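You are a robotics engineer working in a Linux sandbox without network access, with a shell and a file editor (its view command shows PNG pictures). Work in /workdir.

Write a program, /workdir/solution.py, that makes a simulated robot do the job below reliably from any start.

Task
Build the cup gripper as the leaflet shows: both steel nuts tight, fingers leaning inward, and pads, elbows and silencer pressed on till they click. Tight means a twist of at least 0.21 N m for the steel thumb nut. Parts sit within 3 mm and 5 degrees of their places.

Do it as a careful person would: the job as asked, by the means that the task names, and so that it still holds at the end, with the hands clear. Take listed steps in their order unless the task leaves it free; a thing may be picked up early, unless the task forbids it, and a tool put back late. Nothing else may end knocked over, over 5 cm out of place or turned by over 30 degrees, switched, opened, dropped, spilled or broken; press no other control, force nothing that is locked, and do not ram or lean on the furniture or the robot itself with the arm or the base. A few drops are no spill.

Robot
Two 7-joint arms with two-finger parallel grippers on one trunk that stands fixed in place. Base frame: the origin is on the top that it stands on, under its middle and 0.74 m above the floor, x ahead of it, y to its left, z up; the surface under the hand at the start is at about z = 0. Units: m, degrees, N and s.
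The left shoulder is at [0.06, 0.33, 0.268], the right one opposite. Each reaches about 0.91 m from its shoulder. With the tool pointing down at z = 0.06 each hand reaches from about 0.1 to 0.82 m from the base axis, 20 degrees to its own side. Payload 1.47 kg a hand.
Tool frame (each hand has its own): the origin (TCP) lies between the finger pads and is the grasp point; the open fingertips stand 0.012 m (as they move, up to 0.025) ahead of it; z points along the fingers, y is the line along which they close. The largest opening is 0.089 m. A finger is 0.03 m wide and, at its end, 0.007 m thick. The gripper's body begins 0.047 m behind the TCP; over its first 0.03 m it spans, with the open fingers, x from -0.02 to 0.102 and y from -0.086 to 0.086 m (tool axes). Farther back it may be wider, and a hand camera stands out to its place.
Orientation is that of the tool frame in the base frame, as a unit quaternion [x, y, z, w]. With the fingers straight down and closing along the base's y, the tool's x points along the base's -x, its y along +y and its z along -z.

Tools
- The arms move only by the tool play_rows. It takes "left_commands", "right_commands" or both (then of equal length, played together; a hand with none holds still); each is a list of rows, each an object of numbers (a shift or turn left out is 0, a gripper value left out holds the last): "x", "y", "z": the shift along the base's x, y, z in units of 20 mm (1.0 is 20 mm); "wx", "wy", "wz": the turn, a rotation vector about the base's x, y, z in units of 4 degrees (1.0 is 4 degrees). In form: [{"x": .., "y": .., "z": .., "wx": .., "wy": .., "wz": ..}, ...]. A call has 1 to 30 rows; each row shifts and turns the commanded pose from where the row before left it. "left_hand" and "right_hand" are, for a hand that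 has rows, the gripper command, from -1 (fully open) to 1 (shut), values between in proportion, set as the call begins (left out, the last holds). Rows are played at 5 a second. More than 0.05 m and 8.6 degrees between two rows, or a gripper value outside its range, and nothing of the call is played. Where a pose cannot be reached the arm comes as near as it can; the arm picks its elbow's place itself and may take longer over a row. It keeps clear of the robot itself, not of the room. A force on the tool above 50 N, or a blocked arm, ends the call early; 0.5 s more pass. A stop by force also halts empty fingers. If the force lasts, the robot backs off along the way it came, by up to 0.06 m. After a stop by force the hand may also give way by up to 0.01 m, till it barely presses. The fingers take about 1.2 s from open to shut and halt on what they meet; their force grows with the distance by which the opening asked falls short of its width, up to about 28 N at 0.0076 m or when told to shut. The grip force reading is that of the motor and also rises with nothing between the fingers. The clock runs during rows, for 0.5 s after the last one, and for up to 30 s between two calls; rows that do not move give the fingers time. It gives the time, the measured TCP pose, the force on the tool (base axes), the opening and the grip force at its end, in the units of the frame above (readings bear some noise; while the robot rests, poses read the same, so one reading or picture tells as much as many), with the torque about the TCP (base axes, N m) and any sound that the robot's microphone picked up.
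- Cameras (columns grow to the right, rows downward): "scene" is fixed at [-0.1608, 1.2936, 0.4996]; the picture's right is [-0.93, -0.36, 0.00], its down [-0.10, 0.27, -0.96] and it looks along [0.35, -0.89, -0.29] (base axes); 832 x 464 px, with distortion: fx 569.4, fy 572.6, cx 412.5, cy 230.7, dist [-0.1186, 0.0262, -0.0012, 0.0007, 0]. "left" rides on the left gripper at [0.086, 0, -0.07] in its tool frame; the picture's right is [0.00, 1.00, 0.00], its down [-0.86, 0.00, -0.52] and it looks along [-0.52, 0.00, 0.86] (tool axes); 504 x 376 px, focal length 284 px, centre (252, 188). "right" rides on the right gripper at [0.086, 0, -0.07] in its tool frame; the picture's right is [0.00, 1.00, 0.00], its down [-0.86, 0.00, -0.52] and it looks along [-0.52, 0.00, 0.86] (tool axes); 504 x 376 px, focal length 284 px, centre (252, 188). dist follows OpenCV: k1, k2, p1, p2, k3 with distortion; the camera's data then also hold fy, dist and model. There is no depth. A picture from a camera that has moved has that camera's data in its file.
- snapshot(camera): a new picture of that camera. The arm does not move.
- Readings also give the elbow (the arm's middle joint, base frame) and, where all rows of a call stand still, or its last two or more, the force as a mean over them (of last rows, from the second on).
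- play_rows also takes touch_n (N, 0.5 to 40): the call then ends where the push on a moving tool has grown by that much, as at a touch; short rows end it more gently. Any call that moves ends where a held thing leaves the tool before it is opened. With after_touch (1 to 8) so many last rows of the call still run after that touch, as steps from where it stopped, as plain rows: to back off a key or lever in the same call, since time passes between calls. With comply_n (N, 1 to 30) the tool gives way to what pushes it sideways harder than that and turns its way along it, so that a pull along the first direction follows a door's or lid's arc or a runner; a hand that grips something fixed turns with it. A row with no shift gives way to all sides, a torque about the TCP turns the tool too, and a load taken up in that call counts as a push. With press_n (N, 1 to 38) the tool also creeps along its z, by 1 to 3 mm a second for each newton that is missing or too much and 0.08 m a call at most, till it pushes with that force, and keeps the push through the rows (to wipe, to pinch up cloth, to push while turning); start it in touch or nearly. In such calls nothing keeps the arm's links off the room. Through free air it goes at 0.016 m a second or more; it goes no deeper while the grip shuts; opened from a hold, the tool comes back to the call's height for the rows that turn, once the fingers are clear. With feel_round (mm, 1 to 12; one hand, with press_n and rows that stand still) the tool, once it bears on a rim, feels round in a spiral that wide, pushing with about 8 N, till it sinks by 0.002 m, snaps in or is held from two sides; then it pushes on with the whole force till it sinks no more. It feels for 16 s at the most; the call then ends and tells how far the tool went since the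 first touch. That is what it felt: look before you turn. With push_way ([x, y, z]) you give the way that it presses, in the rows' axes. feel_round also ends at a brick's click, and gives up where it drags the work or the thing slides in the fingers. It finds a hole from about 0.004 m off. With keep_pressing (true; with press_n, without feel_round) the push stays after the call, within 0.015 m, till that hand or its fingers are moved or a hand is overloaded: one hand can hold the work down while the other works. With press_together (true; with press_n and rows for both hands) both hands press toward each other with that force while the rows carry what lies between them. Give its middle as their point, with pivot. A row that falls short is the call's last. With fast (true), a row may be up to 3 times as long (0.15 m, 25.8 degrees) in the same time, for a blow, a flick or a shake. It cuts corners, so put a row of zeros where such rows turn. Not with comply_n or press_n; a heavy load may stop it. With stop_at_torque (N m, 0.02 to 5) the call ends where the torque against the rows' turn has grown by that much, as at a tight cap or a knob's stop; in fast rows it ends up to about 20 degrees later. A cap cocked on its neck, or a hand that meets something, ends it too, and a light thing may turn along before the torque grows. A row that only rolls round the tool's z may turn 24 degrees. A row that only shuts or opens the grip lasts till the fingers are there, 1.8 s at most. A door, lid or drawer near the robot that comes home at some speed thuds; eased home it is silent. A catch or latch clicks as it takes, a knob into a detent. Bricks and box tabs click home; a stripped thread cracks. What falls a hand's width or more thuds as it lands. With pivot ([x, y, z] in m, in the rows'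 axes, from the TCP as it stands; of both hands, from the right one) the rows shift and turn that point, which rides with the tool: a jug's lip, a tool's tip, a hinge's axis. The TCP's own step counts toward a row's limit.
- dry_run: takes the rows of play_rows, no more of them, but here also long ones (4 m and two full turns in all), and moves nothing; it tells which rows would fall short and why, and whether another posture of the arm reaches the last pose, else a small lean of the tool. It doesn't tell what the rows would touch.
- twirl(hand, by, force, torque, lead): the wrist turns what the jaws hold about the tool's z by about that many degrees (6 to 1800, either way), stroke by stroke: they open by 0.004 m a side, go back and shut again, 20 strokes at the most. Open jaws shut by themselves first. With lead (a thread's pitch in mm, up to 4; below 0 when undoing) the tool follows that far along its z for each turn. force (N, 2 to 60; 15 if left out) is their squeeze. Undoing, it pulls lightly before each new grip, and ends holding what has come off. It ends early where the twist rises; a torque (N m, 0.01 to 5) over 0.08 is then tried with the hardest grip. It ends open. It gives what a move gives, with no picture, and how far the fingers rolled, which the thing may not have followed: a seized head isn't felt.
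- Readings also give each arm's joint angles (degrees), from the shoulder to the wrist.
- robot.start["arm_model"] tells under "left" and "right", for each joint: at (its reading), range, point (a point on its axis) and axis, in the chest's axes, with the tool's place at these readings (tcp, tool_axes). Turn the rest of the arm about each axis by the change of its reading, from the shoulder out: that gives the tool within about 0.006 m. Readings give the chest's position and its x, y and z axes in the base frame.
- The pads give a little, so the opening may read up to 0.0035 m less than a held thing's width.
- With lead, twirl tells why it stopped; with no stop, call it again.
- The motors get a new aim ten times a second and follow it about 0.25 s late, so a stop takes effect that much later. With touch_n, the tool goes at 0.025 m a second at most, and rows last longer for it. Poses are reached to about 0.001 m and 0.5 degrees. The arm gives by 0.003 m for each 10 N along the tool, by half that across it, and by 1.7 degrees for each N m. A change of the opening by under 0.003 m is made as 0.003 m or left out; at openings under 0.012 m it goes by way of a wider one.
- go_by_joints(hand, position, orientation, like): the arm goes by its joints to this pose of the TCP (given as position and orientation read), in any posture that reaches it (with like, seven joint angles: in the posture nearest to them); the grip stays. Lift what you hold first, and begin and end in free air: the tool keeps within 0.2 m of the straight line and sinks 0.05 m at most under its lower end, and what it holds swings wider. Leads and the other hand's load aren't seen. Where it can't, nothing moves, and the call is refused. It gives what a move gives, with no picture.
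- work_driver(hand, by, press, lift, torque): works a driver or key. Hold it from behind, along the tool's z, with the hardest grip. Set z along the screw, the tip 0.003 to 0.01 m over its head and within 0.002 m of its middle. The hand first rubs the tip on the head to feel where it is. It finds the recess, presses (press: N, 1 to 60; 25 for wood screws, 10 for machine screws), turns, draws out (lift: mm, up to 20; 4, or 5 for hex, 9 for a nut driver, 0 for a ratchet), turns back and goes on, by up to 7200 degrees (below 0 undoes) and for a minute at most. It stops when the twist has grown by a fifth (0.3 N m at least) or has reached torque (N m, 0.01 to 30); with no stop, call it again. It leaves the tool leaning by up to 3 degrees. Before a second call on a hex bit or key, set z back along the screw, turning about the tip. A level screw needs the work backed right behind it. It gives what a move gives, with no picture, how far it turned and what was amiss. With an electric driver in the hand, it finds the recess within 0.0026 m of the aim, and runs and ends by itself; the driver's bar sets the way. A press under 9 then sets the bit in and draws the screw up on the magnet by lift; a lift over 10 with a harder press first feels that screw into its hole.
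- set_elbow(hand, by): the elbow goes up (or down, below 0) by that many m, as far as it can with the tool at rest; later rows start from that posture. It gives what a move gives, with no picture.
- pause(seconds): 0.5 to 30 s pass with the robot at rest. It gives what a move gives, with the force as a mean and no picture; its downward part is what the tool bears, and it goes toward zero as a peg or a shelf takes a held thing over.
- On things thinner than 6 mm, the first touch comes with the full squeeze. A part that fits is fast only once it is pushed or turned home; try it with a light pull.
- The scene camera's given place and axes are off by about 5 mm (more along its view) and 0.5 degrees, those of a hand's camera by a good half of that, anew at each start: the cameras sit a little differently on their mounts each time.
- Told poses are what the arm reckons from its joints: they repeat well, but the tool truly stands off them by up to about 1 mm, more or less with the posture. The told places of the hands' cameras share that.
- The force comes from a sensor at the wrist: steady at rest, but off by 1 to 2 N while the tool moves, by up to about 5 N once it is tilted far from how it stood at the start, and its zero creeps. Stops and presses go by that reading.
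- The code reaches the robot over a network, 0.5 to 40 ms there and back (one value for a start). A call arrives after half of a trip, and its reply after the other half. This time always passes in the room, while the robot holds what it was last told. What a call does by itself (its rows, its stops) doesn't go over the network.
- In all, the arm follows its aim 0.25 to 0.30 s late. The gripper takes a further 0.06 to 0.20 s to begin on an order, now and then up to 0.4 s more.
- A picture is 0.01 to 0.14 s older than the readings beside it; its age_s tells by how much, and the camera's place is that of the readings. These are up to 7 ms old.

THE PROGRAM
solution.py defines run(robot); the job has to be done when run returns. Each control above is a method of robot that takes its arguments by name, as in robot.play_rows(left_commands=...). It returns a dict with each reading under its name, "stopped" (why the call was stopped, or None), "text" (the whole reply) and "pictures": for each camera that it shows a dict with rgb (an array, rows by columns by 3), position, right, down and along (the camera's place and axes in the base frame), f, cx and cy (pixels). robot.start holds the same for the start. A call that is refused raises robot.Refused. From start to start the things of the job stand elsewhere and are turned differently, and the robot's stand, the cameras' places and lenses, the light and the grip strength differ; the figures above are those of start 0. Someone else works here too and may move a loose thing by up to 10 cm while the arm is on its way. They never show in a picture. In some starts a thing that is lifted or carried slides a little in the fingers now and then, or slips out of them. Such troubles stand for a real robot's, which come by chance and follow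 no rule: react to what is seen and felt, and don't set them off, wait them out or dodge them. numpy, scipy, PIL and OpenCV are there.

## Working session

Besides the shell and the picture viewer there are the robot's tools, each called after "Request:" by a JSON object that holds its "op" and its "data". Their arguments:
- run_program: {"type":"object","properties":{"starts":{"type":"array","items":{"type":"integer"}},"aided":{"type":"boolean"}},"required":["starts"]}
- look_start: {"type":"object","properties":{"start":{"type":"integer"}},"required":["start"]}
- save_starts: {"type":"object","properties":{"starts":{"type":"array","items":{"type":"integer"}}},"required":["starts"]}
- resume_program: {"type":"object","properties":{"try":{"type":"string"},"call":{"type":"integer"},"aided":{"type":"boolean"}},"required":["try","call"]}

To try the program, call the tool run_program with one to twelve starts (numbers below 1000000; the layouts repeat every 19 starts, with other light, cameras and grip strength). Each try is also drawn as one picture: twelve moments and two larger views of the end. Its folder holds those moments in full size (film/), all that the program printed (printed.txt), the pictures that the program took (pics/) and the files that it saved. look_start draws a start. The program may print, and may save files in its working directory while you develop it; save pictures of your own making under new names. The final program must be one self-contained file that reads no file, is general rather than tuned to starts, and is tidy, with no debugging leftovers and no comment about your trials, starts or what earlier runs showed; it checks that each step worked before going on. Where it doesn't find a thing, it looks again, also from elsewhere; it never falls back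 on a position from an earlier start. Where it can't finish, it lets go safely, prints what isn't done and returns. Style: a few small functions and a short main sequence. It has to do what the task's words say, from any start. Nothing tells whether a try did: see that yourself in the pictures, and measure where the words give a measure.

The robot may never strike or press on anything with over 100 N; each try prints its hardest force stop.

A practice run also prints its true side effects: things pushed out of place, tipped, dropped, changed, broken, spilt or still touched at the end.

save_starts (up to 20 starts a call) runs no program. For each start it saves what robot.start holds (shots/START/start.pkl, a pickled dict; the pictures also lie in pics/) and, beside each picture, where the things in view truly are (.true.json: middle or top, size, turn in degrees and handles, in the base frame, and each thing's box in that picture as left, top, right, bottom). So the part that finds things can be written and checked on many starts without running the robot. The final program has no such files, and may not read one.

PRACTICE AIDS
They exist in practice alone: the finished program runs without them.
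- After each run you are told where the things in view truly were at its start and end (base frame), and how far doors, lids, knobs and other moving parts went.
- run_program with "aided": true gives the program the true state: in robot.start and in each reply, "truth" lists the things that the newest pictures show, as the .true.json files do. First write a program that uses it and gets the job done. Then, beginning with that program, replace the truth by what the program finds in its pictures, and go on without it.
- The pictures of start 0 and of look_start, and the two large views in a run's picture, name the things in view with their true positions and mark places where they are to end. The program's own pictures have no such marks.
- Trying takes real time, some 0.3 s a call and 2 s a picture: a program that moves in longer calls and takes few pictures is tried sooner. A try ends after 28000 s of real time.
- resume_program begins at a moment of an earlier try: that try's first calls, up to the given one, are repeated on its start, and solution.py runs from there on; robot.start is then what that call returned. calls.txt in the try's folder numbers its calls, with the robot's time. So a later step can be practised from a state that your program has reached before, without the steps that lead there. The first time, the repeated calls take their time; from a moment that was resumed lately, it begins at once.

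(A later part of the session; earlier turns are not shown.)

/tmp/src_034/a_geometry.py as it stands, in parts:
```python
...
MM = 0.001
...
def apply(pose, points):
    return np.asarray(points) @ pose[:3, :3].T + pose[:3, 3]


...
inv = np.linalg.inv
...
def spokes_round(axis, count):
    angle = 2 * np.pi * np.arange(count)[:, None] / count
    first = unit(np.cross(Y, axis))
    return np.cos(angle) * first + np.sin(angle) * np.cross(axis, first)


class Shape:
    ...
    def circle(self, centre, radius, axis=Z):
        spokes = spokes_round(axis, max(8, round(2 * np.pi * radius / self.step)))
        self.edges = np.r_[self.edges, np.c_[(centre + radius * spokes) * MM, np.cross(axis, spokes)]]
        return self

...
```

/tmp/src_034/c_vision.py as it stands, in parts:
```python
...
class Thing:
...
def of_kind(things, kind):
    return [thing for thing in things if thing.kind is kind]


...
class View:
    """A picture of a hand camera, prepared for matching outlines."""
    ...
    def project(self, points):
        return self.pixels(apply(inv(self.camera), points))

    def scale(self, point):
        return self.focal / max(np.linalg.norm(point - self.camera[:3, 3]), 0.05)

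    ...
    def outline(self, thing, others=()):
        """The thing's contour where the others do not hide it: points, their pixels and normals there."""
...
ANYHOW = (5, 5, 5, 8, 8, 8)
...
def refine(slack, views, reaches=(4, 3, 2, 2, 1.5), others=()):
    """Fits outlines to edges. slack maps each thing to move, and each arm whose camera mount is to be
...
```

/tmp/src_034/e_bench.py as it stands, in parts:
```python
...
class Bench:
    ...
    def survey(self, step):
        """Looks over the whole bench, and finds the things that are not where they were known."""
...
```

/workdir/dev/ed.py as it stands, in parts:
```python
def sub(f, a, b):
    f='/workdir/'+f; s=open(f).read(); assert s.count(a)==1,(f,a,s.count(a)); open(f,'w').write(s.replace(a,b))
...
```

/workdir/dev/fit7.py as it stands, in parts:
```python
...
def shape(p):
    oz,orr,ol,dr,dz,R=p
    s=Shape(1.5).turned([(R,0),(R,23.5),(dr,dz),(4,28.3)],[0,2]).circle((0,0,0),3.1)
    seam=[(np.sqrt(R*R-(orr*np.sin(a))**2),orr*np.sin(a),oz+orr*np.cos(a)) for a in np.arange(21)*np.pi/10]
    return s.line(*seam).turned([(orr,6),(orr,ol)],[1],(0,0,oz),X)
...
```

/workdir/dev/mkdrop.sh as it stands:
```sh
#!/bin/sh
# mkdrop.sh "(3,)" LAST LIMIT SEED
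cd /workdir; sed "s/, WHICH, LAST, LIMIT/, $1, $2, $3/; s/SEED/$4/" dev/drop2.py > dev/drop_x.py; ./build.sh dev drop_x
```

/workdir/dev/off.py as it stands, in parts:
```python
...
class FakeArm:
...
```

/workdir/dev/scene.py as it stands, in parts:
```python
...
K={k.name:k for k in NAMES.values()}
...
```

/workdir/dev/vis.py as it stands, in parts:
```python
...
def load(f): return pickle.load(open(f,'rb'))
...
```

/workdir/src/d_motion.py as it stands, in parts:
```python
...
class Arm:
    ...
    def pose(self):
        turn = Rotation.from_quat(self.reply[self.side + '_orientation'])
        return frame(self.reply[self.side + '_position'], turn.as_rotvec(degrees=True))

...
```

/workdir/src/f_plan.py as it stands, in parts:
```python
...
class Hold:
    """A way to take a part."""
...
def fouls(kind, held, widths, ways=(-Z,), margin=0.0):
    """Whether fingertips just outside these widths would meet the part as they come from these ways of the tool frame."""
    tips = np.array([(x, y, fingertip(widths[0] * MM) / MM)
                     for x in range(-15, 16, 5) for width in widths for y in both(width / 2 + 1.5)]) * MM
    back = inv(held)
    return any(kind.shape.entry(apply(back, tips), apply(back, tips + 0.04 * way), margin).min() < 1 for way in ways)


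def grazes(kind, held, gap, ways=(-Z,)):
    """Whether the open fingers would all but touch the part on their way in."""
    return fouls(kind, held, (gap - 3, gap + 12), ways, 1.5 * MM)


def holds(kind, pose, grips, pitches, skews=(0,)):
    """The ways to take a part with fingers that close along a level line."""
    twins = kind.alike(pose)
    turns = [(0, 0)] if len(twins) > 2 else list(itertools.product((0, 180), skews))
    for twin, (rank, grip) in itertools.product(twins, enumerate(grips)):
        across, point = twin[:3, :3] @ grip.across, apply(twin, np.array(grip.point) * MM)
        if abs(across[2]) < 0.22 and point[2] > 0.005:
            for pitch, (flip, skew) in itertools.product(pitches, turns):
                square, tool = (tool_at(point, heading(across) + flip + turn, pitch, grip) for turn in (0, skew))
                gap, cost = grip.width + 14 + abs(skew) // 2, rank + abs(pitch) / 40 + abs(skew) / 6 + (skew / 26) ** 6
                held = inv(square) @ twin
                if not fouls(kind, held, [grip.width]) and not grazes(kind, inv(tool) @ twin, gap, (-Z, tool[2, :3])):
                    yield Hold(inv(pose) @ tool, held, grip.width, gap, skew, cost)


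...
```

```bash
cd /workdir; cat > /tmp/e.py <<'EOF'
exec(open('/workdir/dev/ed.py').read())
f='src/f_plan.py'
sub(f,'''                held = inv(square) @ twin
                if not fouls(kind, held, [grip.width]) and not grazes(kind, inv(tool) @ twin, gap, (-Z, tool[2, :3])):
                    yield Hold(inv(pose) @ tool, held, grip.width, gap, skew, cost)
''','''                blocked = skew and grazes(kind, inv(tool) @ twin, gap, (-Z, tool[2, :3]))
                if not blocked and not fouls(kind, inv(square) @ twin, [grip.width]):
                    yield Hold(inv(pose) @ tool, inv(square) @ twin, grip.width, gap, skew, cost)
''')
EOF
python /tmp/e.py; export OMP_NUM_THREADS=1 OPENBLAS_NUM_THREADS=1; timeout 500 python dev/t24.py jaw 2>&1 | sed -E 's/\[patch[^]]*\] //g; s/tilt[0-9]+ //g; s/ +/ /g' | cut -c1-130; python dev/t45.py "[112,121,93]" c; dev/mkdrop.sh "(0,1,2,3)" 3 4 11
```

```text
jaw [0. 1. 0.24] 0: U w30 p55 s0 c8.7 2s; F w22 p-0 s0 c0.0 0s; 
jaw [0. 1. 0.24] 100: L w30 p-0 s0 c13.6 2s; U w30 p55 s0 c8.6 1s; F w22 p-0 s0 c0.0 0s; 
jaw [ 0. -1. 0.24] 0: L w30 p-0 s0 c14.0 2s; U w30 p55 s0 c8.7 1s; F w22 p-0 s0 c0.0 0s; 
jaw [ 0. -1. 0.24] 100: L w30 p-0 s0 c13.8 2s; U w30 p55 s0 c8.7 1s; F w22 p-0 s0 c0.0 0s; 
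jaw [-1. 0. 0.54] 0: L w30 p-35 s0 c9.4 3s; F w22 p-0 s0 c0.2 0s; 
jaw [-1. 0. 0.54] 100: L w30 p-35 s0 c9.6 3s; F w22 p-0 s0 c0.1 0s; 
jaw [1. 0. 0.83] 0: L w30 p-0 s0 c15.1 3s; L w30 p-35 s0 c9.1 3s; F w22 p-0 s0 c0.0 0s; 
jaw [1. 0. 0.83] 100: L w30 p-35 s0 c9.2 3s; F w22 p-0 s0 c0.0 0s; 
112 034:59:82:jaw t103 [off 0.9 t103 0.49] ROUGH w63 p10 s0 c68 0s 4s
121 034:64:88:jaw t103 [off 0.4 t103 0.42] ROUGH w41 p-0 s13 c68 0s 5s
93 034:44:108:jaw t103 [off 0.9 t103 0.42] ROUGH w63 p-0 s0 c67 0s 4s
1815 solution.py
```

Request:
{"op": "run_program", "data": {"starts": [44,59,60,64,47,52,53,56], "aided": true}}

```text
start 44: the program ran to its end; ended at 1775 s after 860 calls; force stops 0; side effects: none; picture: runs/035_start44/film.png
truly, at the start (base frame, m): wedge piston middle [0.244, 0.386, 0.024], turned 170.0 degrees; sliding jaw middle [0.177, -0.116, 0.021], turned -91.0 degrees; cup finger middle [0.123, -0.032, 0.038], turned 176.0 degrees; sliding jaw middle [0.234, -0.236, 0.021], turned 4.0 degrees; cup finger middle [0.081, -0.105, 0.038], turned -142.0 degrees; guide cover middle [0.371, 0.082, 0.006], turned 76.0 degrees; finger pad middle [0.426, -0.064, 0.013], turned -24.0 degrees; finger pad middle [0.369, -0.221, 0.013], turned -57.0 degrees; steel thumb nut middle [0.354, -0.118, 0.011], turned -79.0 degrees; air elbow middle [0.296, 0.269, 0.007], turned 151.0 degrees; steel thumb nut middle [0.249, -0.122, 0.011], turned -113.0 degrees; air elbow middle [0.229, 0.23, 0.007], turned -107.0 degrees; air silencer middle [0.091, 0.181, 0.01], turned -85.0 degrees; gripper leaflet middle [0.57, 0.124, 0.133], turned -87.0 degrees; cavity half middle [0.387, 0.486, 0.044], turned -90.0 degrees; cavity half middle [0.292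, 0.486, 0.044], turned -90.0 degrees
truly, at the end (base frame, m): wedge piston middle [0.257, 0.085, 0.03], turned -17.0 degrees; sliding jaw middle [0.257, 0.045, 0.045], turned -90.0 degrees; cup finger middle [0.123, -0.032, 0.038], turned 176.0 degrees; sliding jaw middle [0.257, 0.126, 0.045], turned 90.0 degrees; cup finger middle [0.081, -0.105, 0.038], turned -142.0 degrees; guide cover middle [0.257, 0.086, 0.042], turned 90.0 degrees; finger pad middle [0.426, -0.064, 0.013], turned -24.0 degrees; finger pad middle [0.369, -0.221, 0.013], turned -57.0 degrees; steel thumb nut middle [0.354, -0.118, 0.011], turned -79.0 degrees; air elbow middle [0.296, 0.269, 0.007], turned 151.0 degrees; steel thumb nut middle [0.249, -0.122, 0.011], turned -113.0 degrees; air elbow middle [0.229, 0.23, 0.007], turned -107.0 degrees; air silencer middle [0.091, 0.181, 0.01], turned -85.0 degrees; cavity half middle [0.292, 0.562, 0.044], turned 90.0 degrees; guide bush middle [0.357, 0.675, 0.05], turned -90.0 degrees; core pin middle [0.357, 0.725, 0.072], turned -90.0 degrees
piston: forced drop
right jaw: forced drop
left jaw: forced drop
cover: forced drop
cover: forced drop
Not done: right nut, left nut, silencer, right elbow, left elbow, right finger, left finger, right pad, left pad

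start 59: the program ran to its end; ended at 1840 s after 898 calls; force stops 0; side effects: none; picture: runs/035_start59/film.png
truly, at the start (base frame, m): wedge piston middle [0.317, -0.025, 0.024], turned 110.0 degrees; sliding jaw middle [0.319, -0.76, 0.021], turned -14.0 degrees; cup finger middle [0.44, -0.57, 0.038], turned 93.0 degrees; sliding jaw middle [0.103, -0.55, 0.021], turned -139.0 degrees; cup finger middle [0.243, -0.573, 0.038], turned 72.0 degrees; guide cover middle [0.406, -0.255, 0.006], turned -80.0 degrees; finger pad middle [0.138, -0.671, 0.013], turned -157.0 degrees; finger pad middle [0.376, -0.626, 0.013], turned 67.0 degrees; steel thumb nut middle [0.189, -0.289, 0.011], turned -146.0 degrees; air elbow middle [0.117, -0.195, 0.007], turned -42.0 degrees; steel thumb nut middle [0.13, -0.479, 0.011], turned 18.0 degrees; air elbow middle [0.456, -0.085, 0.007], turned -97.0 degrees; air silencer middle [0.183, -0.132, 0.01], turned 100.0 degrees; cavity half middle [0.437, 0.086, 0.044], turned -90.0 degrees; cavity half middle [0.342, 0.086, 0.044], turned -90.0 degrees; cavity half middle [0.437, 0.162, 0.044], turned 90.0 degrees
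truly, at the end (base frame, m): wedge piston middle [0.307, -0.316, 0.03], turned -86.0 degrees; sliding jaw middle [0.307, -0.356, 0.045], turned -90.0 degrees; cup finger middle [0.44, -0.57, 0.038], turned 93.0 degrees; sliding jaw middle [0.307, -0.276, 0.045], turned 90.0 degrees; cup finger middle [0.243, -0.573, 0.038], turned 72.0 degrees; guide cover middle [0.307, -0.315, 0.042], turned 90.0 degrees; finger pad middle [0.138, -0.671, 0.013], turned -157.0 degrees; finger pad middle [0.376, -0.626, 0.013], turned 67.0 degrees; steel thumb nut middle [0.189, -0.289, 0.011], turned -146.0 degrees; air elbow middle [0.117, -0.195, 0.007], turned -42.0 degrees; steel thumb nut middle [0.128, -0.482, 0.011], turned 21.0 degrees; air elbow middle [0.456, -0.085, 0.007], turned -97.0 degrees; air silencer middle [0.183, -0.132, 0.01], turned 100.0 degrees; core pin middle [0.407, 0.375, 0.072], turned -90.0 degrees; core pin middle [0.407, 0.325, 0.072], turned -90.0 degrees; mould base middle [0.282, 0.35, 0.082], turned -90.0 degrees
piston: forced drop
piston: the piston is not where it was
right jaw: forced drop
left jaw: forced drop
left jaw: stopped in row 8 (right hand): the held thing left the tool; the commanded pose is now the measured one
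left jaw: stopped in row 9 (right hand): the held thing left the tool; the commanded pose is now the measured one
cover: forced drop
cover: forced drop
Not done: right nut, left nut, silencer, right elbow, left elbow, right finger, left finger, right pad, left pad

start 60: the program ran to its end; ended at 764 s after 337 calls; force stops 0; side effects: none; picture: runs/035_start60/film.png
truly, at the start (base frame, m): wedge piston middle [0.274, 0.233, 0.024], turned 55.0 degrees; sliding jaw middle [0.152, -0.221, 0.021], turned 142.0 degrees; cup finger middle [0.271, -0.173, 0.038], turned -81.0 degrees; sliding jaw middle [0.262, -0.278, 0.021], turned 62.0 degrees; cup finger middle [0.411, -0.276, 0.038], turned -118.0 degrees; guide cover middle [0.384, 0.021, 0.006], turned 97.0 degrees; finger pad middle [0.164, -0.117, 0.013], turned -85.0 degrees; finger pad middle [0.157, -0.04, 0.013], turned -145.0 degrees; steel thumb nut middle [0.398, -0.173, 0.011], turned 113.0 degrees; air elbow middle [0.163, 0.226, 0.007], turned -72.0 degrees; steel thumb nut middle [0.168, -0.342, 0.011], turned -105.0 degrees; air elbow middle [0.155, 0.113, 0.007], turned -35.0 degrees; air silencer middle [0.39, 0.257, 0.01], turned 51.0 degrees; gripper leaflet middle [0.563, -0.131, 0.133], turned -88.0 degrees; cavity half middle [0.387, 0.436, 0.044], turned -90.0 degrees; cavity half middle [0.292, 0.436, 0.044], turned -90.0 degrees
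truly, at the end (base frame, m): wedge piston middle [0.281, 0.238, 0.012], turned 78.0 degrees; sliding jaw middle [0.152, -0.221, 0.021], turned 142.0 degrees; cup finger middle [0.271, -0.173, 0.038], turned -81.0 degrees; sliding jaw middle [0.262, -0.278, 0.021], turned 62.0 degrees; cup finger middle [0.411, -0.276, 0.038], turned -118.0 degrees; guide cover middle [0.384, 0.021, 0.006], turned 97.0 degrees; finger pad middle [0.164, -0.117, 0.013], turned -85.0 degrees; finger pad middle [0.157, -0.04, 0.013], turned -145.0 degrees; steel thumb nut middle [0.398, -0.173, 0.011], turned 113.0 degrees; steel thumb nut middle [0.168, -0.342, 0.011], turned -105.0 degrees; air elbow middle [0.155, 0.113, 0.007], turned -35.0 degrees; air silencer middle [0.39, 0.257, 0.01], turned 51.0 degrees; core pin middle [0.357, 0.675, 0.072], turned -90.0 degrees; guide bush middle [0.357, 0.625, 0.05], turned -90.0 degrees; core pin middle [0.357, 0.725, 0.072], turned -90.0 degrees; cavity half middle [0.292, 0.512, 0.044], turned 90.0 degrees
piston: forced drop
piston: the fingers missed the piston
piston: the fingers missed the piston
piston: the piston is not where it was
Not done: piston, right jaw, left jaw, cover, right nut, left nut, silencer, right elbow, left elbow, right finger, left finger, right pad, left pad

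start 64: the program ran to its end; ended at 1783 s after 860 calls; force stops 0; side effects: none; picture: runs/035_start64/film.png
truly, at the start (base frame, m): wedge piston middle [0.255, 0.111, 0.024], turned -114.0 degrees; sliding jaw middle [0.156, -0.166, 0.021], turned 43.0 degrees; cup finger middle [0.337, -0.364, 0.038], turned 2.0 degrees; sliding jaw middle [0.179, -0.29, 0.021], turned 2.0 degrees; cup finger middle [0.277, -0.32, 0.038], turned -17.0 degrees; guide cover middle [0.426, -0.151, 0.006], turned -89.0 degrees; finger pad middle [0.246, -0.266, 0.013], turned -80.0 degrees; finger pad middle [0.226, -0.432, 0.013], turned -5.0 degrees; steel thumb nut middle [0.442, -0.418, 0.011], turned 92.0 degrees; air elbow middle [0.406, 0.094, 0.007], turned -168.0 degrees; steel thumb nut middle [0.306, -0.457, 0.011], turned 52.0 degrees; air elbow middle [0.193, -0.014, 0.007], turned -161.0 degrees; cavity half middle [0.342, 0.287, 0.044], turned -90.0 degrees; cavity half middle [0.437, 0.287, 0.044], turned -90.0 degrees; cavity half middle [0.342, 0.362, 0.044], turned 90.0 degrees; cavity half middle [0.437, 0.362, 0.044], turned 90.0 degrees
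truly, at the end (base frame, m): wedge piston middle [0.307, -0.115, 0.03], turned 164.0 degrees; sliding jaw middle [0.307, -0.157, 0.045], turned -90.0 degrees; cup finger middle [0.337, -0.364, 0.038], turned 2.0 degrees; sliding jaw middle [0.307, -0.074, 0.045], turned 90.0 degrees; cup finger middle [0.277, -0.32, 0.038], turned -17.0 degrees; guide cover middle [0.308, -0.115, 0.042], turned -90.0 degrees; finger pad middle [0.246, -0.266, 0.013], turned -80.0 degrees; finger pad middle [0.226, -0.432, 0.013], turned -5.0 degrees; steel thumb nut middle [0.442, -0.418, 0.011], turned 92.0 degrees; air elbow middle [0.406, 0.094, 0.007], turned -168.0 degrees; steel thumb nut middle [0.306, -0.457, 0.011], turned 52.0 degrees; air elbow middle [0.193, -0.014, 0.007], turned -161.0 degrees; core pin middle [0.407, 0.575, 0.072], turned -90.0 degrees; core pin middle [0.407, 0.525, 0.072], turned -90.0 degrees; mould base middle [0.282, 0.55, 0.082], turned -90.0 degrees; guide bush middle [0.407, 0.475, 0.05], turned -90.0 degrees
piston: forced drop
piston: stopped in row 4 (left hand): the held thing left the tool; the commanded pose is now the measured one
right jaw: forced drop
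left jaw: forced drop
cover: forced drop
cover: forced drop
Not done: right nut, left nut, silencer, right elbow, left elbow, right finger, left finger, right pad, left pad

start 47: the program ran to its end; ended at 1575 s after 755 calls; force stops 0; side effects: none; picture: runs/035_start47/film.png
truly, at the start (base frame, m): wedge piston middle [0.471, 0.205, 0.024], turned -70.0 degrees; sliding jaw middle [0.262, -0.19, 0.021], turned -97.0 degrees; cup finger middle [0.383, -0.102, 0.038], turned -78.0 degrees; sliding jaw middle [0.369, -0.249, 0.021], turned -47.0 degrees; cup finger middle [0.176, -0.252, 0.038], turned -45.0 degrees; guide cover middle [0.348, 0.084, 0.006], turned 98.0 degrees; finger pad middle [0.485, -0.345, 0.013], turned -132.0 degrees; finger pad middle [0.227, -0.327, 0.013], turned 113.0 degrees; steel thumb nut middle [0.381, -0.402, 0.011], turned 61.0 degrees; air elbow middle [0.202, -0.168, 0.007], turned 60.0 degrees; steel thumb nut middle [0.106, -0.171, 0.011], turned -126.0 degrees; air elbow middle [0.147, -0.011, 0.007], turned 107.0 degrees; air silencer middle [0.323, 0.303, 0.01], turned 12.0 degrees; gripper leaflet middle [0.565, -0.091, 0.133], turned -87.0 degrees; gripper housing middle [0.238, 0.035, 0.032], turned -90.0 degrees; cavity half middle [0.387, 0.437, 0.044], turned -90.0 degrees
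truly, at the end (base frame, m): wedge piston middle [0.256, 0.035, 0.03], turned -133.0 degrees; sliding jaw middle [0.257, 0.076, 0.045], turned 90.0 degrees; cup finger middle [0.383, -0.102, 0.038], turned -78.0 degrees; sliding jaw middle [0.257, -0.006, 0.045], turned -90.0 degrees; cup finger middle [0.176, -0.252, 0.038], turned -45.0 degrees; guide cover middle [0.256, 0.036, 0.042], turned 90.0 degrees; finger pad middle [0.485, -0.345, 0.013], turned -132.0 degrees; finger pad middle [0.227, -0.327, 0.013], turned 113.0 degrees; steel thumb nut middle [0.381, -0.402, 0.011], turned 61.0 degrees; air elbow middle [0.202, -0.168, 0.007], turned 60.0 degrees; steel thumb nut middle [0.106, -0.171, 0.011], turned -126.0 degrees; air elbow middle [0.147, -0.011, 0.007], turned 107.0 degrees; air silencer middle [0.323, 0.303, 0.01], turned 12.0 degrees; core pin middle [0.357, 0.675, 0.072], turned -90.0 degrees; guide bush middle [0.357, 0.625, 0.05], turned -90.0 degrees; core pin middle [0.357, 0.725, 0.072], turned -90.0 degrees
piston: forced drop
piston: stopped in row 24 (left hand): the held thing left the tool; the commanded pose is now the measured one
piston: stopped in row 3 (right hand): the held thing left the tool; the commanded pose is now the measured one
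right jaw: forced drop
left jaw: forced drop
left jaw: the jaw is not where it was
cover: forced drop
cover: forced drop
Not done: right nut, left nut, silencer, right elbow, left elbow, right finger, left finger, right pad, left pad

start 52: the program ran to its end; ended at 2173 s after 1019 calls; force stops 0; side effects: none; picture: runs/035_start52/film.png
truly, at the start (base frame, m): wedge piston middle [0.184, -0.036, 0.024], turned -117.0 degrees; sliding jaw middle [0.302, 0.037, 0.021], turned -170.0 degrees; cup finger middle [0.464, -0.5, 0.038], turned -46.0 degrees; sliding jaw middle [0.456, -0.159, 0.021], turned 31.0 degrees; cup finger middle [0.326, -0.363, 0.038], turned -53.0 degrees; guide cover middle [0.426, 0.075, 0.006], turned -107.0 degrees; finger pad middle [0.374, -0.165, 0.013], turned -134.0 degrees; finger pad middle [0.465, -0.407, 0.013], turned 166.0 degrees; steel thumb nut middle [0.464, -0.256, 0.011], turned 106.0 degrees; air elbow middle [0.331, 0.096, 0.007], turned -120.0 degrees; steel thumb nut middle [0.182, -0.176, 0.011], turned 37.0 degrees; air elbow middle [0.174, 0.062, 0.007], turned 137.0 degrees; air silencer middle [0.142, 0.173, 0.01], turned 94.0 degrees; cavity half middle [0.437, 0.287, 0.044], turned -90.0 degrees; cavity half middle [0.342, 0.287, 0.044], turned -90.0 degrees; gripper leaflet middle [0.621, -0.194, 0.133], turned -91.0 degrees
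truly, at the end (base frame, m): wedge piston middle [0.305, -0.119, 0.03], turned 75.0 degrees; sliding jaw middle [0.305, -0.079, 0.045], turned 90.0 degrees; cup finger middle [0.464, -0.5, 0.038], turned -46.0 degrees; sliding jaw middle [0.305, -0.16, 0.045], turned -91.0 degrees; cup finger middle [0.326, -0.363, 0.038], turned -53.0 degrees; guide cover middle [0.43, -0.099, 0.018], turned -114.0 degrees; finger pad middle [0.403, -0.181, 0.011], turned -105.0 degrees; finger pad middle [0.465, -0.407, 0.013], turned 166.0 degrees; steel thumb nut middle [0.464, -0.256, 0.011], turned 106.0 degrees; air elbow middle [0.331, 0.096, 0.007], turned -120.0 degrees; steel thumb nut middle [0.182, -0.176, 0.011], turned 37.0 degrees; air elbow middle [0.174, 0.062, 0.007], turned 137.0 degrees; air silencer middle [0.142, 0.173, 0.01], turned 94.0 degrees; core pin middle [0.407, 0.575, 0.072], turned -90.0 degrees; core pin middle [0.407, 0.525, 0.072], turned -90.0 degrees; mould base middle [0.282, 0.55, 0.082], turned -90.0 degrees
piston: forced drop
piston: stopped in row 3 (right hand): the held thing left the tool; the commanded pose is now the measured one
right jaw: forced drop
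left jaw: forced drop
cover: forced drop
cover: stopped in row 3 (left hand): the held thing left the tool; the commanded pose is now the measured one
cover: forced drop
cover: the fingers missed the cover
Not done: cover, right nut, left nut, silencer, right elbow, left elbow, right finger, left finger, right pad, left pad

start 53: the program ran to its end; ended at 2124 s after 974 calls; force stops 0; side effects: none; picture: runs/035_start53/film.png
truly, at the start (base frame, m): wedge piston middle [0.374, 0.3, 0.024], turned 42.0 degrees; sliding jaw middle [0.348, -0.366, 0.021], turned 55.0 degrees; cup finger middle [0.487, -0.229, 0.038], turned -3.0 degrees; sliding jaw middle [0.17, -0.161, 0.021], turned -57.0 degrees; cup finger middle [0.555, -0.288, 0.038], turned -135.0 degrees; guide cover middle [0.441, 0.01, 0.006], turned -85.0 degrees; finger pad middle [0.359, -0.303, 0.013], turned 168.0 degrees; finger pad middle [0.413, -0.187, 0.013], turned -40.0 degrees; air elbow middle [0.28, 0.225, 0.007], turned 7.0 degrees; steel thumb nut middle [0.193, -0.251, 0.011], turned 84.0 degrees; air elbow middle [0.371, 0.017, 0.007], turned -106.0 degrees; air silencer middle [0.362, 0.197, 0.01], turned -2.0 degrees; gripper housing middle [0.288, 0.035, 0.032], turned -90.0 degrees; cavity half middle [0.437, 0.436, 0.044], turned -90.0 degrees; cavity half middle [0.342, 0.436, 0.044], turned -90.0 degrees; gripper leaflet middle [0.608, 0.066, 0.133], turned -85.0 degrees
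truly, at the end (base frame, m): wedge piston middle [0.307, 0.035, 0.03], turned -96.0 degrees; sliding jaw middle [0.307, -0.006, 0.045], turned -90.0 degrees; cup finger middle [0.487, -0.229, 0.038], turned -3.0 degrees; sliding jaw middle [0.307, 0.075, 0.045], turned 90.0 degrees; cup finger middle [0.555, -0.288, 0.038], turned -135.0 degrees; guide cover middle [0.307, 0.036, 0.042], turned -90.0 degrees; finger pad middle [0.359, -0.303, 0.013], turned 168.0 degrees; finger pad middle [0.413, -0.187, 0.013], turned -40.0 degrees; steel thumb nut middle [0.027, -0.132, 0.011], turned -93.0 degrees; air elbow middle [0.28, 0.225, 0.007], turned 7.0 degrees; steel thumb nut middle [0.193, -0.251, 0.011], turned 84.0 degrees; air elbow middle [0.506, 0.022, 0.01], turned -10.0 degrees; air silencer middle [0.362, 0.197, 0.01], turned -2.0 degrees; core pin middle [0.407, 0.675, 0.072], turned -90.0 degrees; guide bush middle [0.407, 0.625, 0.05], turned -90.0 degrees; cavity half middle [0.342, 0.512, 0.044], turned 90.0 degrees
piston: forced drop
right jaw: forced drop
left jaw: forced drop
left jaw: stopped in row 6 (left hand): the held thing left the tool; the commanded pose is now the measured one
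cover: forced drop
cover: forced drop
cover: stopped in row 10 (right hand): the held thing left the tool; the commanded pose is now the measured one
Not done: right nut, left nut, silencer, right elbow, left elbow, right finger, left finger, right pad, left pad

start 56: the program ran to its end; ended at 1952 s after 945 calls; force stops 0; side effects: none; picture: runs/035_start56/film.png
truly, at the start (base frame, m): wedge piston middle [0.309, 0.317, 0.024], turned 97.0 degrees; sliding jaw middle [0.215, -0.284, 0.021], turned -60.0 degrees; cup finger middle [0.297, -0.375, 0.038], turned 40.0 degrees; sliding jaw middle [0.237, -0.143, 0.021], turned -43.0 degrees; cup finger middle [0.38, -0.193, 0.038], turned 32.0 degrees; guide cover middle [0.407, 0.0, 0.006], turned -83.0 degrees; finger pad middle [0.285, -0.219, 0.013], turned 111.0 degrees; finger pad middle [0.342, -0.267, 0.013], turned 166.0 degrees; steel thumb nut middle [0.158, -0.117, 0.011], turned 7.0 degrees; air elbow middle [0.128, 0.056, 0.007], turned 12.0 degrees; steel thumb nut middle [0.449, -0.228, 0.011], turned -54.0 degrees; air elbow middle [0.165, 0.111, 0.007], turned 128.0 degrees; air silencer middle [0.41, 0.158, 0.01], turned 57.0 degrees; cavity half middle [0.437, 0.436, 0.044], turned -90.0 degrees; gripper leaflet middle [0.586, 0.096, 0.133], turned -87.0 degrees; cavity half middle [0.342, 0.436, 0.044], turned -90.0 degrees
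truly, at the end (base frame, m): wedge piston middle [0.307, 0.035, 0.03], turned 19.0 degrees; sliding jaw middle [0.307, 0.075, 0.045], turned 90.0 degrees; cup finger middle [0.297, -0.375, 0.038], turned 40.0 degrees; sliding jaw middle [0.307, -0.005, 0.045], turned -90.0 degrees; cup finger middle [0.38, -0.193, 0.038], turned 32.0 degrees; guide cover middle [0.306, 0.034, 0.042], turned -90.0 degrees; finger pad middle [0.285, -0.219, 0.013], turned 111.0 degrees; finger pad middle [0.342, -0.267, 0.013], turned 166.0 degrees; steel thumb nut middle [0.158, -0.117, 0.011], turned 7.0 degrees; air elbow middle [0.128, 0.056, 0.007], turned 12.0 degrees; steel thumb nut middle [0.449, -0.228, 0.011], turned -54.0 degrees; air elbow middle [0.165, 0.111, 0.007], turned 128.0 degrees; air silencer middle [0.463, 0.127, 0.01], turned 175.0 degrees; core pin middle [0.407, 0.675, 0.072], turned -90.0 degrees; guide bush middle [0.407, 0.625, 0.05], turned -90.0 degrees; cavity half middle [0.342, 0.512, 0.044], turned 90.0 degrees
piston: forced drop
right jaw: forced drop
left jaw: forced drop
cover: forced drop
cover: forced drop
Not done: right nut, left nut, silencer, right elbow, left elbow, right finger, left finger, right pad, left pad
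```

```bash
cd /workdir; for s in 60 59 64 47 52 53; do echo "######## $s"; grep -E "DROP|TRUTH|move |TROUBLE|RESULT|picked" runs/035_start$s/log.txt | sed -E 's/ pick \[.*//; s/\| stopped.*//; s/^\[ *[0-9.]+ c/[c/; s/; the commanded.*//; s/ \[[^]]*\] elbow//; s/ +/ /g' | cut -c1-130 | grep -B3 TROUBLE | grep -v "^--" | grep -v RESULT; done
```

```text
######## 60
[c65] DROP piston [ 6.9 19. 60.5]
[c122] TRUTH v20 piston [-13.5 15.5 44.1] tilt 73 yaw 75.0
[c124] move piston [243.5 48.6 51.2] left ROUGH [497.8 184. 12. ] up=False w12 pitch -0 skew 3 cost 63.4
[c135] TROUBLE in pick_up the fingers missed the piston
[c189] move piston [245.6 48.4 51. ] right ROUGH [496.5 195.5 12. ] up=False w12 pitch -0 skew 3 cost 64.0
[c200] TROUBLE in pick_up the fingers missed the piston
[c254] move piston [245.9 48.4 50.9] left ROUGH [505.3 169.1 12. ] up=False w30 pitch -0 skew 3 cost 65.0
[c259] TROUBLE in pick_up the piston is not where it was
######## 59
[c218] move piston [284. -84. 11.3] right stage [ 544. -144. 0.] up=True w12 pitch 55 skew 0 cost 5.4
[c230] picked True opening 12.0
[c245] move piston [ 544. -144. 23.5] right FINAL w12 pitch -0 skew 0 cost 0.3
[c250] TROUBLE in pick_up the piston is not where it was
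[c566] TRUTH v108 jaw [ 0.4 -40.2 44.3] tilt 0 yaw -91.0 | [172.3 -77.2 20. ] tilt 0 yaw -90.0
[c568] move jaw [ 478.4 -392. 20.9] right stage [ 344. -523.5 0. ] up=True w30 pitch 20 skew 0 cost 8.3
[c579] picked True opening 30.0
[c580] TROUBLE in set_down stopped in row 8 (right hand): the held thing left the tool
[c633] move jaw [ 431.2 -452.9 20.7] right FINAL w22 pitch -0 skew 0 cost 0.3
[c644] picked True opening 22.0
[c645] TROUBLE in engage stopped in row 9 (right hand): the held thing left the tool
######## 64
[c136] picked True opening 11.9
[c194] move piston [239.6 83.5 11.5] left stage [223.3 90. 17.4] up=False w12 pitch -0 skew 0 cost 9.3
[c206] picked True opening 14.4
[c209] TROUBLE in set_down stopped in row 4 (left hand): the held thing left the tool
######## 47
[c122] TRUTH v20 piston [21.1 5.5 59.8] tilt 0 yaw -98.0
[c124] move piston [277.7 41.6 61.2] left stage [564. 236. 0.] up=True w12 pitch -0 skew 0 cost 3.6
[c136] picked True opening 12.0
[c137] TROUBLE in set_down stopped in row 24 (left hand): the held thing left the tool
[c190] move piston [612.8 265.2 11.1] right stage [448.4 204.7 17.4] up=False w12 pitch 35 skew 0 cost 13.4
[c202] TROUBLE in pick_up stopped in row 3 (right hand): the held thing left the tool
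[c442] DROP left jaw [ 48.9 -117.2 78.1]
[c499] TRUTH v104 jaw [ 47.6 -123.4 20.7] tilt 0 yaw 84.0 | [ 0.4 -41.5 44.8] tilt 0 yaw -90.0
[c501] move jaw [304. -88. 20.2] right stage [ 315.5 -194. 0. ] up=True w30 pitch 20 skew 0 cost 5.9
[c506] TROUBLE in pick_up the jaw is not where it was
######## 52
[c204] move piston [146. -77.9 11.4] right stage [218.4 165.3 17.4] up=False w12 pitch -0 skew 0 cost 13.3
[c216] picked True opening 11.5
[c232] move piston [238. 154. 11.3] right stage [238. 154. 0.] up=True w12 pitch 55 skew 0 cost 5.1
[c244] TROUBLE in pick_up stopped in row 3 (right hand): the held thing left the tool
[c624] move cover [385.1 -86.2 19.6] left stage [430. -86. -0.9] up=True w56 pitch 35 skew 0 cost 7.0
[c636] picked True opening 56.0
[c648] move cover [430. -86. 5.9] left FINAL w56 pitch -0 skew 0 cost 0.0
[c659] TROUBLE in pick_up stopped in row 3 (left hand): the held thing left the tool
[c726] DROP cover [59.8 20.8 89.2]
[c783] TRUTH v169 cover [55.1 16.9 35.9] tilt 168 yaw -77.0
[c785] move cover [ 360.6 -101.2 37.8] right stage [430. 8. -0.9] up=True w56 pitch 35 skew 0 cost 17.2
[c796] TROUBLE in pick_up the fingers missed the cover
######## 53
[c438] picked True opening 29.9
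[c496] move jaw [141.3 102.1 12.7] left stage [147.8 99.9 3.5] up=True w30 pitch 55 skew 0 cost 11.6
[c508] picked True opening 29.9
[c509] TROUBLE in set_down stopped in row 6 (left hand): the held thing left the tool
[c807] TRUTH v184 cover [ 90.1 -61.2 5.9] tilt 180 yaw -91.0
[c809] move cover [396.7 -25.6 5.5] right FINAL w56 pitch -0 skew 0 cost 1.0
[c821] picked True opening 56.1
[c822] TROUBLE in engage stopped in row 10 (right hand): the held thing left the tool
```

```bash
cd /workdir; grep -n -E "confirm|survey" runs/035_start60/log.txt | cut -c1-110 | tail -8; sed -n '/c624\]/,$p' runs/035_start52/log.txt | grep -v "housing 0\." | sed -E 's/ pick \[.*//; s/\| stopped.*//; s/^\[ *[0-9.]+ c/[c/; s/; the commanded.*//; s/ \[[^]]*\] elbow//; s/ +/ /g; s/leaf.*(cove\([^)]*\)).*/... \1/' | cut -c1-130 | head -40; python - <<'EOF'
import cv2,numpy as np,glob
fs=['runs/035_start60/v038.jpg','runs/035_start60/v057.jpg']
ims=[cv2.imread(f)[150:600,250:750] for f in fs]
g=sorted(glob.glob('runs/035_start52/v*.jpg'))[-1]; print(g); ims.append(cv2.resize(cv2.imread(g),(603,450)))
cv2.imwrite('/tmp/a.png',np.hstack(ims))
EOF
```

```text
8:[ 255.8 c122] survey wall 0.690 hous(238,35 0.70) cove(383,20 0.76) leaf(563,-131 0.85) pad(163,-118 0.69) p
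11:[ 298.5 c129]   v38 confirm piston True 0.20 [-0.2  0.2 -0.1] [ 0.  -0.   0.3]
14:[ 402.3 c187] survey wall 0.690 hous(238,35 0.71) cove(383,20 0.81) leaf(563,-131 0.85) pad(163,-118 0.67) 
16:[ 444.8 c194]   v57 confirm piston True 0.27 [-0.5  0.7  0. ] [ 0. -0.  1.]
19:[ 548.7 c252] survey wall 0.690 hous(238,35 0.69) cove(383,20 0.85) leaf(563,-131 0.85) pad(163,-117 0.61) 
21:[ 590.6 c259]   v76 confirm piston False 0.27 [-19.9 -34.  -20.3] [-86.7  11.5 -54.5]
24:[ 684.0 c308] survey wall 0.690 hous(237,35 0.69) cove(383,20 0.76) leaf(563,-131 0.85) pad(163,-117 0.71) 
26:[ 726.1 c315]   v95 confirm piston True 0.27 [ 0.8  0.8 -0. ] [0.  0.  1.3]
[c624] move cover [385.1 -86.2 19.6] left stage [430. -86. -0.9] up=True w56 pitch 35 skew 0 cost 7.0
[c629] v148 confirm cover True 0.65 [-0.6 -0.1 0.3] [-0.1 0. -0.1]
[c636] picked True opening 56.0
[c643] play_rows {'touch_n': 2} pos [429.6 -84.4 29.8] F [-0.4, 0.5, -3.2] open 0.056 
[c643] release [-0.4 0.5 1.7]
[c648] move cover [430. -86. 5.9] left FINAL w56 pitch -0 skew 0 cost 0.0
[c652] v149 confirm cover True 0.67 [-0.1 0.4 0.6] [0. 0. 0.1]
[c659] play_rows {} pos [430.3 -85. 70.1] F [-0.2, 0.7, -0.6] open 0.0396 
[c659] TROUBLE in pick_up stopped in row 3 (left hand): the held thing left the tool
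[c711] survey wall 0.740 hous(286,-118 0.58) ... cove(429,-85 0.72)
[c713] move cover [429. -84.8 6. ] right FINAL w56 pitch -0 skew 0 cost 0.1
[c718] v168 confirm cover True 0.72 [-0.8 0.5 1.4] [ 0. 0. -0.1]
[c725] picked True opening 56.0
[c726] DROP cover [59.8 20.8 89.2]
[c783] survey wall 0.744 hous(286,-118 0.50) ... cove(361,-101 0.55 STRAY)
[c783] TRUTH v169 cover [55.1 16.9 35.9] tilt 168 yaw -77.0
[c785] move cover [ 360.6 -101.2 37.8] right stage [430. 8. -0.9] up=True w56 pitch 35 skew 0 cost 17.2
[c790] v187 confirm cover True 0.53 [-0.5 -0.6 0.6] [-0.1 0. -0.2]
[c796] TROUBLE in pick_up the fingers missed the cover
[c848] survey wall 0.740 hous(286,-118 0.55) ... cove(376,-101 0.55 STRAY)
[c850] move cover [ 375.8 -100.8 19.5] right ROUGH [ 429.7 -100.6 12.3] up=True w17 pitch -0 skew 1 cost 64.1
[c855] v206 confirm cover True 0.65 [-0.5 0.5 1. ] [0.2 0.1 0. ]
[c862] picked True opening 16.4
[c869] play_rows {'touch_n': 2} pos [465.4 -67.9 30.9] F [1.0, -0.6, -2.9] open 0.0164 
[c869] release [-0.6 0.3 14.5]
[c919] survey wall 0.740 hous(286,-118 0.59) ... cove(430,-99 0.49 STRAY)
[c921] move cover [430.2 -99. 18.6] right ROUGH [430. -97.3 24.4] up=False w56 pitch -0 skew 2 cost 63.4
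[c926] v225 confirm cover True 0.67 [-0.8 0.1 1.1] [ 0. 0. -0.1]
[c933] picked True opening 56.0
[c940] play_rows {'touch_n': 2} pos [448.7 -57.1 28. ] F [0.6, -0.4, -2.4] open 0.056 
[c940] release [0.3 0.1 2. ]
[c990] survey wall 0.724 hous(286,-118 0.56) ... cove(431,-98 0.64 STRAY)
[c992] move cover [430.7 -98.4 18.1] right ROUGH [430.2 -97.4 23.7] up=False w56 pitch -0 skew 1 cost 63.1
[c997] v244 confirm cover True 0.66 [-0.3 -0.2 1.5] [-0. 0. -0.1]
[c1004] picked True opening 56.0
[c1011] play_rows {'touch_n': 2} pos [ 412. -139.2 36.8] F [-0.2, -0.5, -2.6] open 0.056 
[c1011] release [ 0.2 -0.3 1.7]
[c1014] RESULT cover False
runs/035_start52/v244.jpg
```

View /tmp/a.png

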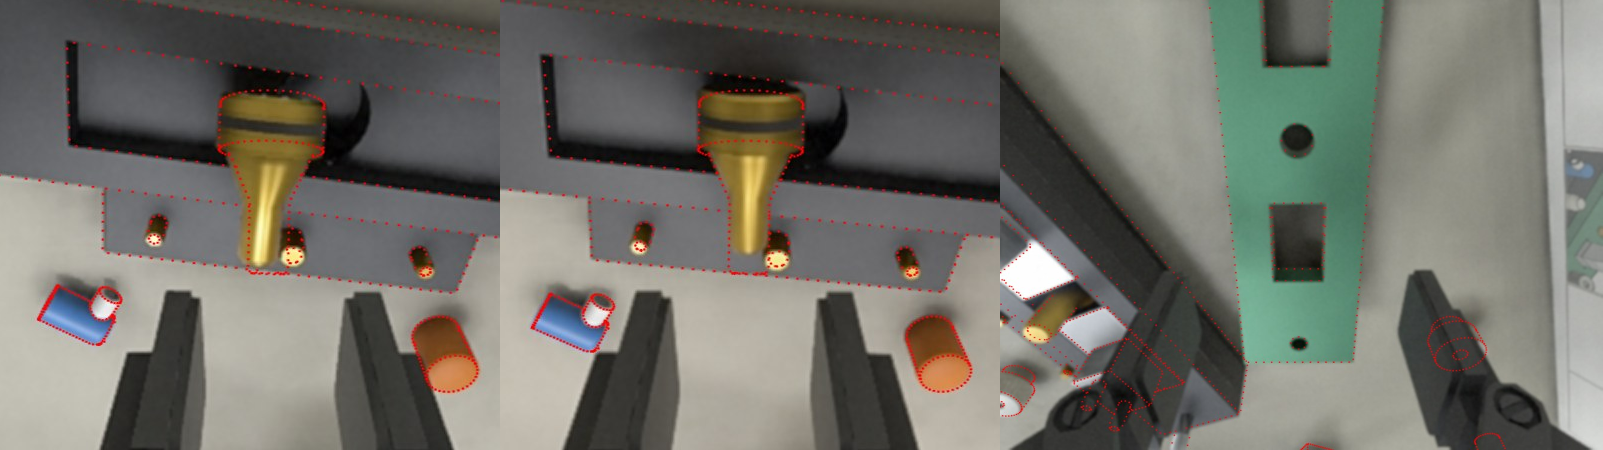

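```bash
cd /workdir; export OMP_NUM_THREADS=1 OPENBLAS_NUM_THREADS=1; cat > dev/t47.py <<'EOF'
"""close views of stray parts: does a free refit come nearer the truth?"""
exec(open('/workdir/dev/h.py').read())
def bbox(t):
    c=apply(t.pose,t.kind.shape.corners); return (c.min(0)+c.max(0))/2
tilt=lambda t: np.degrees(np.arccos(np.clip(t.pose[2,2],-1,1)))
for f in sorted(glob.glob('/workdir/runs/03[45]_*/log.txt')):
    txt=open(f).read()
    for m in re.finditer(r'survey([^\n]*STRAY[^\n]*)\n(?:[^\n]*\n){1,3}?[^\n]*v(\d+) confirm (\w+) (\w+)',txt):
        d=load(f[:-7]+f'v{int(m[2]):03d}.pkl'); kind=K[m[3]]
        a=FakeArm(d['side']); a.pose=d['tool']; a.opening=d['opening']; a.mount=d['mount']; v=View(a,d['pic'])
        things=[Thing(K[k],p,s) for k,p,s in d['things']]
        T=[t for t in d['truth'] if NAMES.get(t['name']) is kind]; P=of_kind(things,kind)
        if not T or not P or m[4]!='True': continue
        p=min(P,key=lambda p:np.linalg.norm(p.middle-d['tool'][:3,3])); t=min(T,key=lambda t:np.linalg.norm(p.middle-t['centre']))
        out=f"{f[14:-8]} v{m[2]} {kind.name} t{t['tilt']} fit t{tilt(p):.0f} {p.score:.2f} {(bbox(p)-t['centre'])*1000}"
        refine({p:ANYHOW},[v],(8,6,4,3,2,1.5),things)
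        print(out,f"-> t{tilt(p):.0f} {p.score:.2f} {(bbox(p)-t['centre'])*1000}")
EOF
python - <<'EOF'
import numpy as np; np.set_printoptions(precision=1,suppress=True)
exec(open('/workdir/dev/t47.py').read())
EOF
```

```text
034_start44 v39 piston t54 fit t57 0.41 [ 2.65  0.85 -1.01] -> t58 0.40 [ 3.13  0.97 -2.08]
034_start46 v83 jaw t26 fit t25 0.49 [ 4.2   0.05 -3.09] -> t25 0.54 [ 5.    0.05 -1.45]
034_start48 v63 jaw t129 fit t133 0.35 [ 9.53 -3.58  5.29] -> t136 0.53 [10.91 -3.61  5.26]
034_start48 v106 jaw t29 fit t27 0.34 [ 4.43 -0.41 -3.92] -> t29 0.59 [ 4.33 -0.36 -0.83]
034_start54 v39 piston t121 fit t131 0.56 [5.08 2.46 0.42] -> t129 0.64 [4.69 2.58 1.45]
034_start54 v112 jaw t90 fit t88 0.41 [-1.61 -1.4  -0.14] -> t90 0.49 [-1.27 -1.49  1.71]
034_start59 v38 piston t82 fit t77 0.31 [ 0.99 -0.48 -1.78] -> t77 0.36 [ 2.16 -0.69  0.44]
034_start60 v38 piston t61 fit t57 0.47 [ 2.68 -0.72 -3.47] -> t61 0.58 [ 2.57 -0.45 -2.76]
034_start60 v80 jaw t136 fit t137 0.50 [ 6.99 -7.72  6.3 ] -> t140 0.61 [ 7.49 -7.87  5.17]
034_start60 v99 jaw t136 fit t137 0.54 [ 6.77 -4.01  6.45] -> t141 0.61 [ 6.77 -3.72  3.85]
034_start60 v118 jaw t136 fit t137 0.33 [ 4.61 -2.42  6.5 ] -> t136 0.42 [ 4.32 -2.6   6.66]
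034_start60 v137 jaw t136 fit t137 0.45 [ 7.46 -6.77  6.64] -> t137 0.50 [ 7.34 -6.58  7.25]
034_start64 v38 piston t28 fit t25 0.30 [-2.81  4.44 -1.83] -> t24 0.31 [-2.67  6.59  3.84]
034_start64 v82 jaw t0 fit t0 0.46 [ 0.07 -1.06  0.45] -> t0 0.46 [ 0.23 -1.53  1.09]
034_start94 v38 piston t0 fit t1 0.51 [ 2.19 -0.03  2.17] -> t2 0.67 [ 3.82 -0.64  6.94]
034_start94 v61 jaw t131 fit t132 0.49 [ 9.83 -5.32  7.55] -> t136 0.57 [ 8.91 -3.66  4.43]
034_start94 v105 jaw t11 fit t11 0.51 [ 3.08 -0.46 -2.02] -> t12 0.51 [ 3.1  -0.51 -1.62]
034_start94 v167 cover t40 fit t37 0.27 [ 0.99  0.99 -1.03] -> t41 0.58 [1.21 0.85 0.95]
034_start94 v186 cover t32 fit t148 0.62 [ 0.74 -0.01  0.64] -> t147 0.64 [0.83 0.13 1.36]
035_start44 v39 piston t55 fit t60 0.47 [ 1.81  1.05 -0.7 ] -> t57 0.48 [ 2.46  0.98 -0.57]
035_start44 v85 jaw t92 fit t93 0.36 [-4.17  5.73  3.21] -> t96 0.44 [-4.85  6.43  8.69]
035_start44 v108 jaw t125 fit t125 0.36 [6.47 7.26 8.54] -> t124 0.49 [6.77 7.59 9.25]
035_start47 v38 piston t0 fit t0 0.39 [0.41 0.17 1.44] -> t2 0.60 [ 2.83 -1.13  8.19]
035_start52 v38 piston t90 fit t90 0.46 [ 3.76 -3.75  2.07] -> t92 0.51 [ 3.89 -3.9   1.95]
035_start52 v57 piston t90 fit t105 0.43 [ 3.85 -2.16  0.79] -> t103 0.47 [ 3.92 -2.3   1.63]
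035_start52 v148 cover t174 fit t7 0.65 [-0.42  0.76  0.86] -> t7 0.66 [-0.41  0.8   0.8 ]
035_start52 v187 cover t168 fit t10 0.53 [0.11 0.19 2.36] -> t11 0.59 [0.13 0.29 3.31]
035_start52 v206 cover t174 fit t6 0.65 [-0.69  0.68  1.48] -> t6 0.68 [-0.71  0.71  1.77]
035_start52 v225 cover t174 fit t173 0.67 [-0.55  1.18  1.75] -> t174 0.69 [-0.53  1.17  2.06]
035_start52 v244 cover t174 fit t174 0.66 [0.32 0.48 1.59] -> t174 0.68 [0.34 0.5  2.11]
035_start53 v104 jaw t103 fit t102 0.32 [ 0.62 -0.49  3.81] -> t105 0.51 [0.18 0.59 6.16]
035_start56 v105 jaw t90 fit t103 0.37 [-6.5  -0.67  0.73] -> t97 0.54 [-3.85 -0.22 -0.24]
035_start59 v38 piston t83 fit t80 0.42 [ 0.47  0.95 -2.31] -> t83 0.47 [1.64 0.85 0.11]
035_start60 v38 piston t73 fit t56 0.20 [3.07 0.2  2.14] -> t56 0.37 [2.25 0.4  0.93]
035_start60 v57 piston t81 fit t56 0.27 [1.99 1.04 5.06] -> t61 0.35 [1.67 1.16 4.39]
035_start60 v95 piston t81 fit t61 0.27 [3.63 1.31 1.94] -> t60 0.36 [3.99 1.41 1.85]
035_start64 v38 piston t73 fit t71 0.28 [-3.83  2.66 -3.59] -> t74 0.43 [-4.82  4.12 -0.13]
035_start64 v99 jaw t0 fit t1 0.54 [ 0.16 -1.89  1.16] -> t0 0.57 [ 0.14 -1.77  1.13]
035_start64 v123 jaw t90 fit t103 0.40 [-5.98 -3.21  0.83] -> t97 0.50 [-3.95 -3.52 -0.01]
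```

```bash
cd /workdir; export OMP_NUM_THREADS=1 OPENBLAS_NUM_THREADS=1; cat > dev/t48.py <<'EOF'
exec(open('/workdir/dev/h.py').read())
tiles=[]
for run,n in (('035_start60',19),('034_start60',57),('035_start52',57),('029_start111',19)):
    d=load(f'/workdir/runs/{run}/v{n:03d}.pkl'); a=FakeArm(d['side']); a.pose=d['tool']; a.opening=d['opening']; a.mount=d['mount']; v=View(a,d['pic'])
    p=[Thing(K[k],q,s) for k,q,s in d['things'] if k=='piston'][0]
    u=v.project(p.middle); r=v.scale(p.middle)*0.032; S=200
    M=np.array([[r/S,0,u[0]-r],[0,r/S,u[1]-r]]); im=cv2.warpAffine(v.picture['rgb'][:,:,::-1].copy(),M,(2*S,2*S),flags=cv2.INTER_CUBIC|cv2.WARP_INVERSE_MAP)
    im=(255*(im/255)**0.6).astype('uint8')
    for q in v.outline(p)[1]: cv2.circle(im,tuple(int(x) for x in (q-u+r)*S/r),1,(0,0,255),-1)
    for z,col in ((5,(0,255,0)),(8.5,(255,255,0))):
        for q in v.project(apply(p.pose,(14.7*spokes_round(Z,24)+z*Z)*MM)): cv2.circle(im,tuple(int(x) for x in (q-u+r)*S/r),1,col,-1)
    tiles.append(im)
cv2.imwrite('/tmp/a.png',np.hstack(tiles))
EOF
python dev/t48.py
```

```text
(no output)
```

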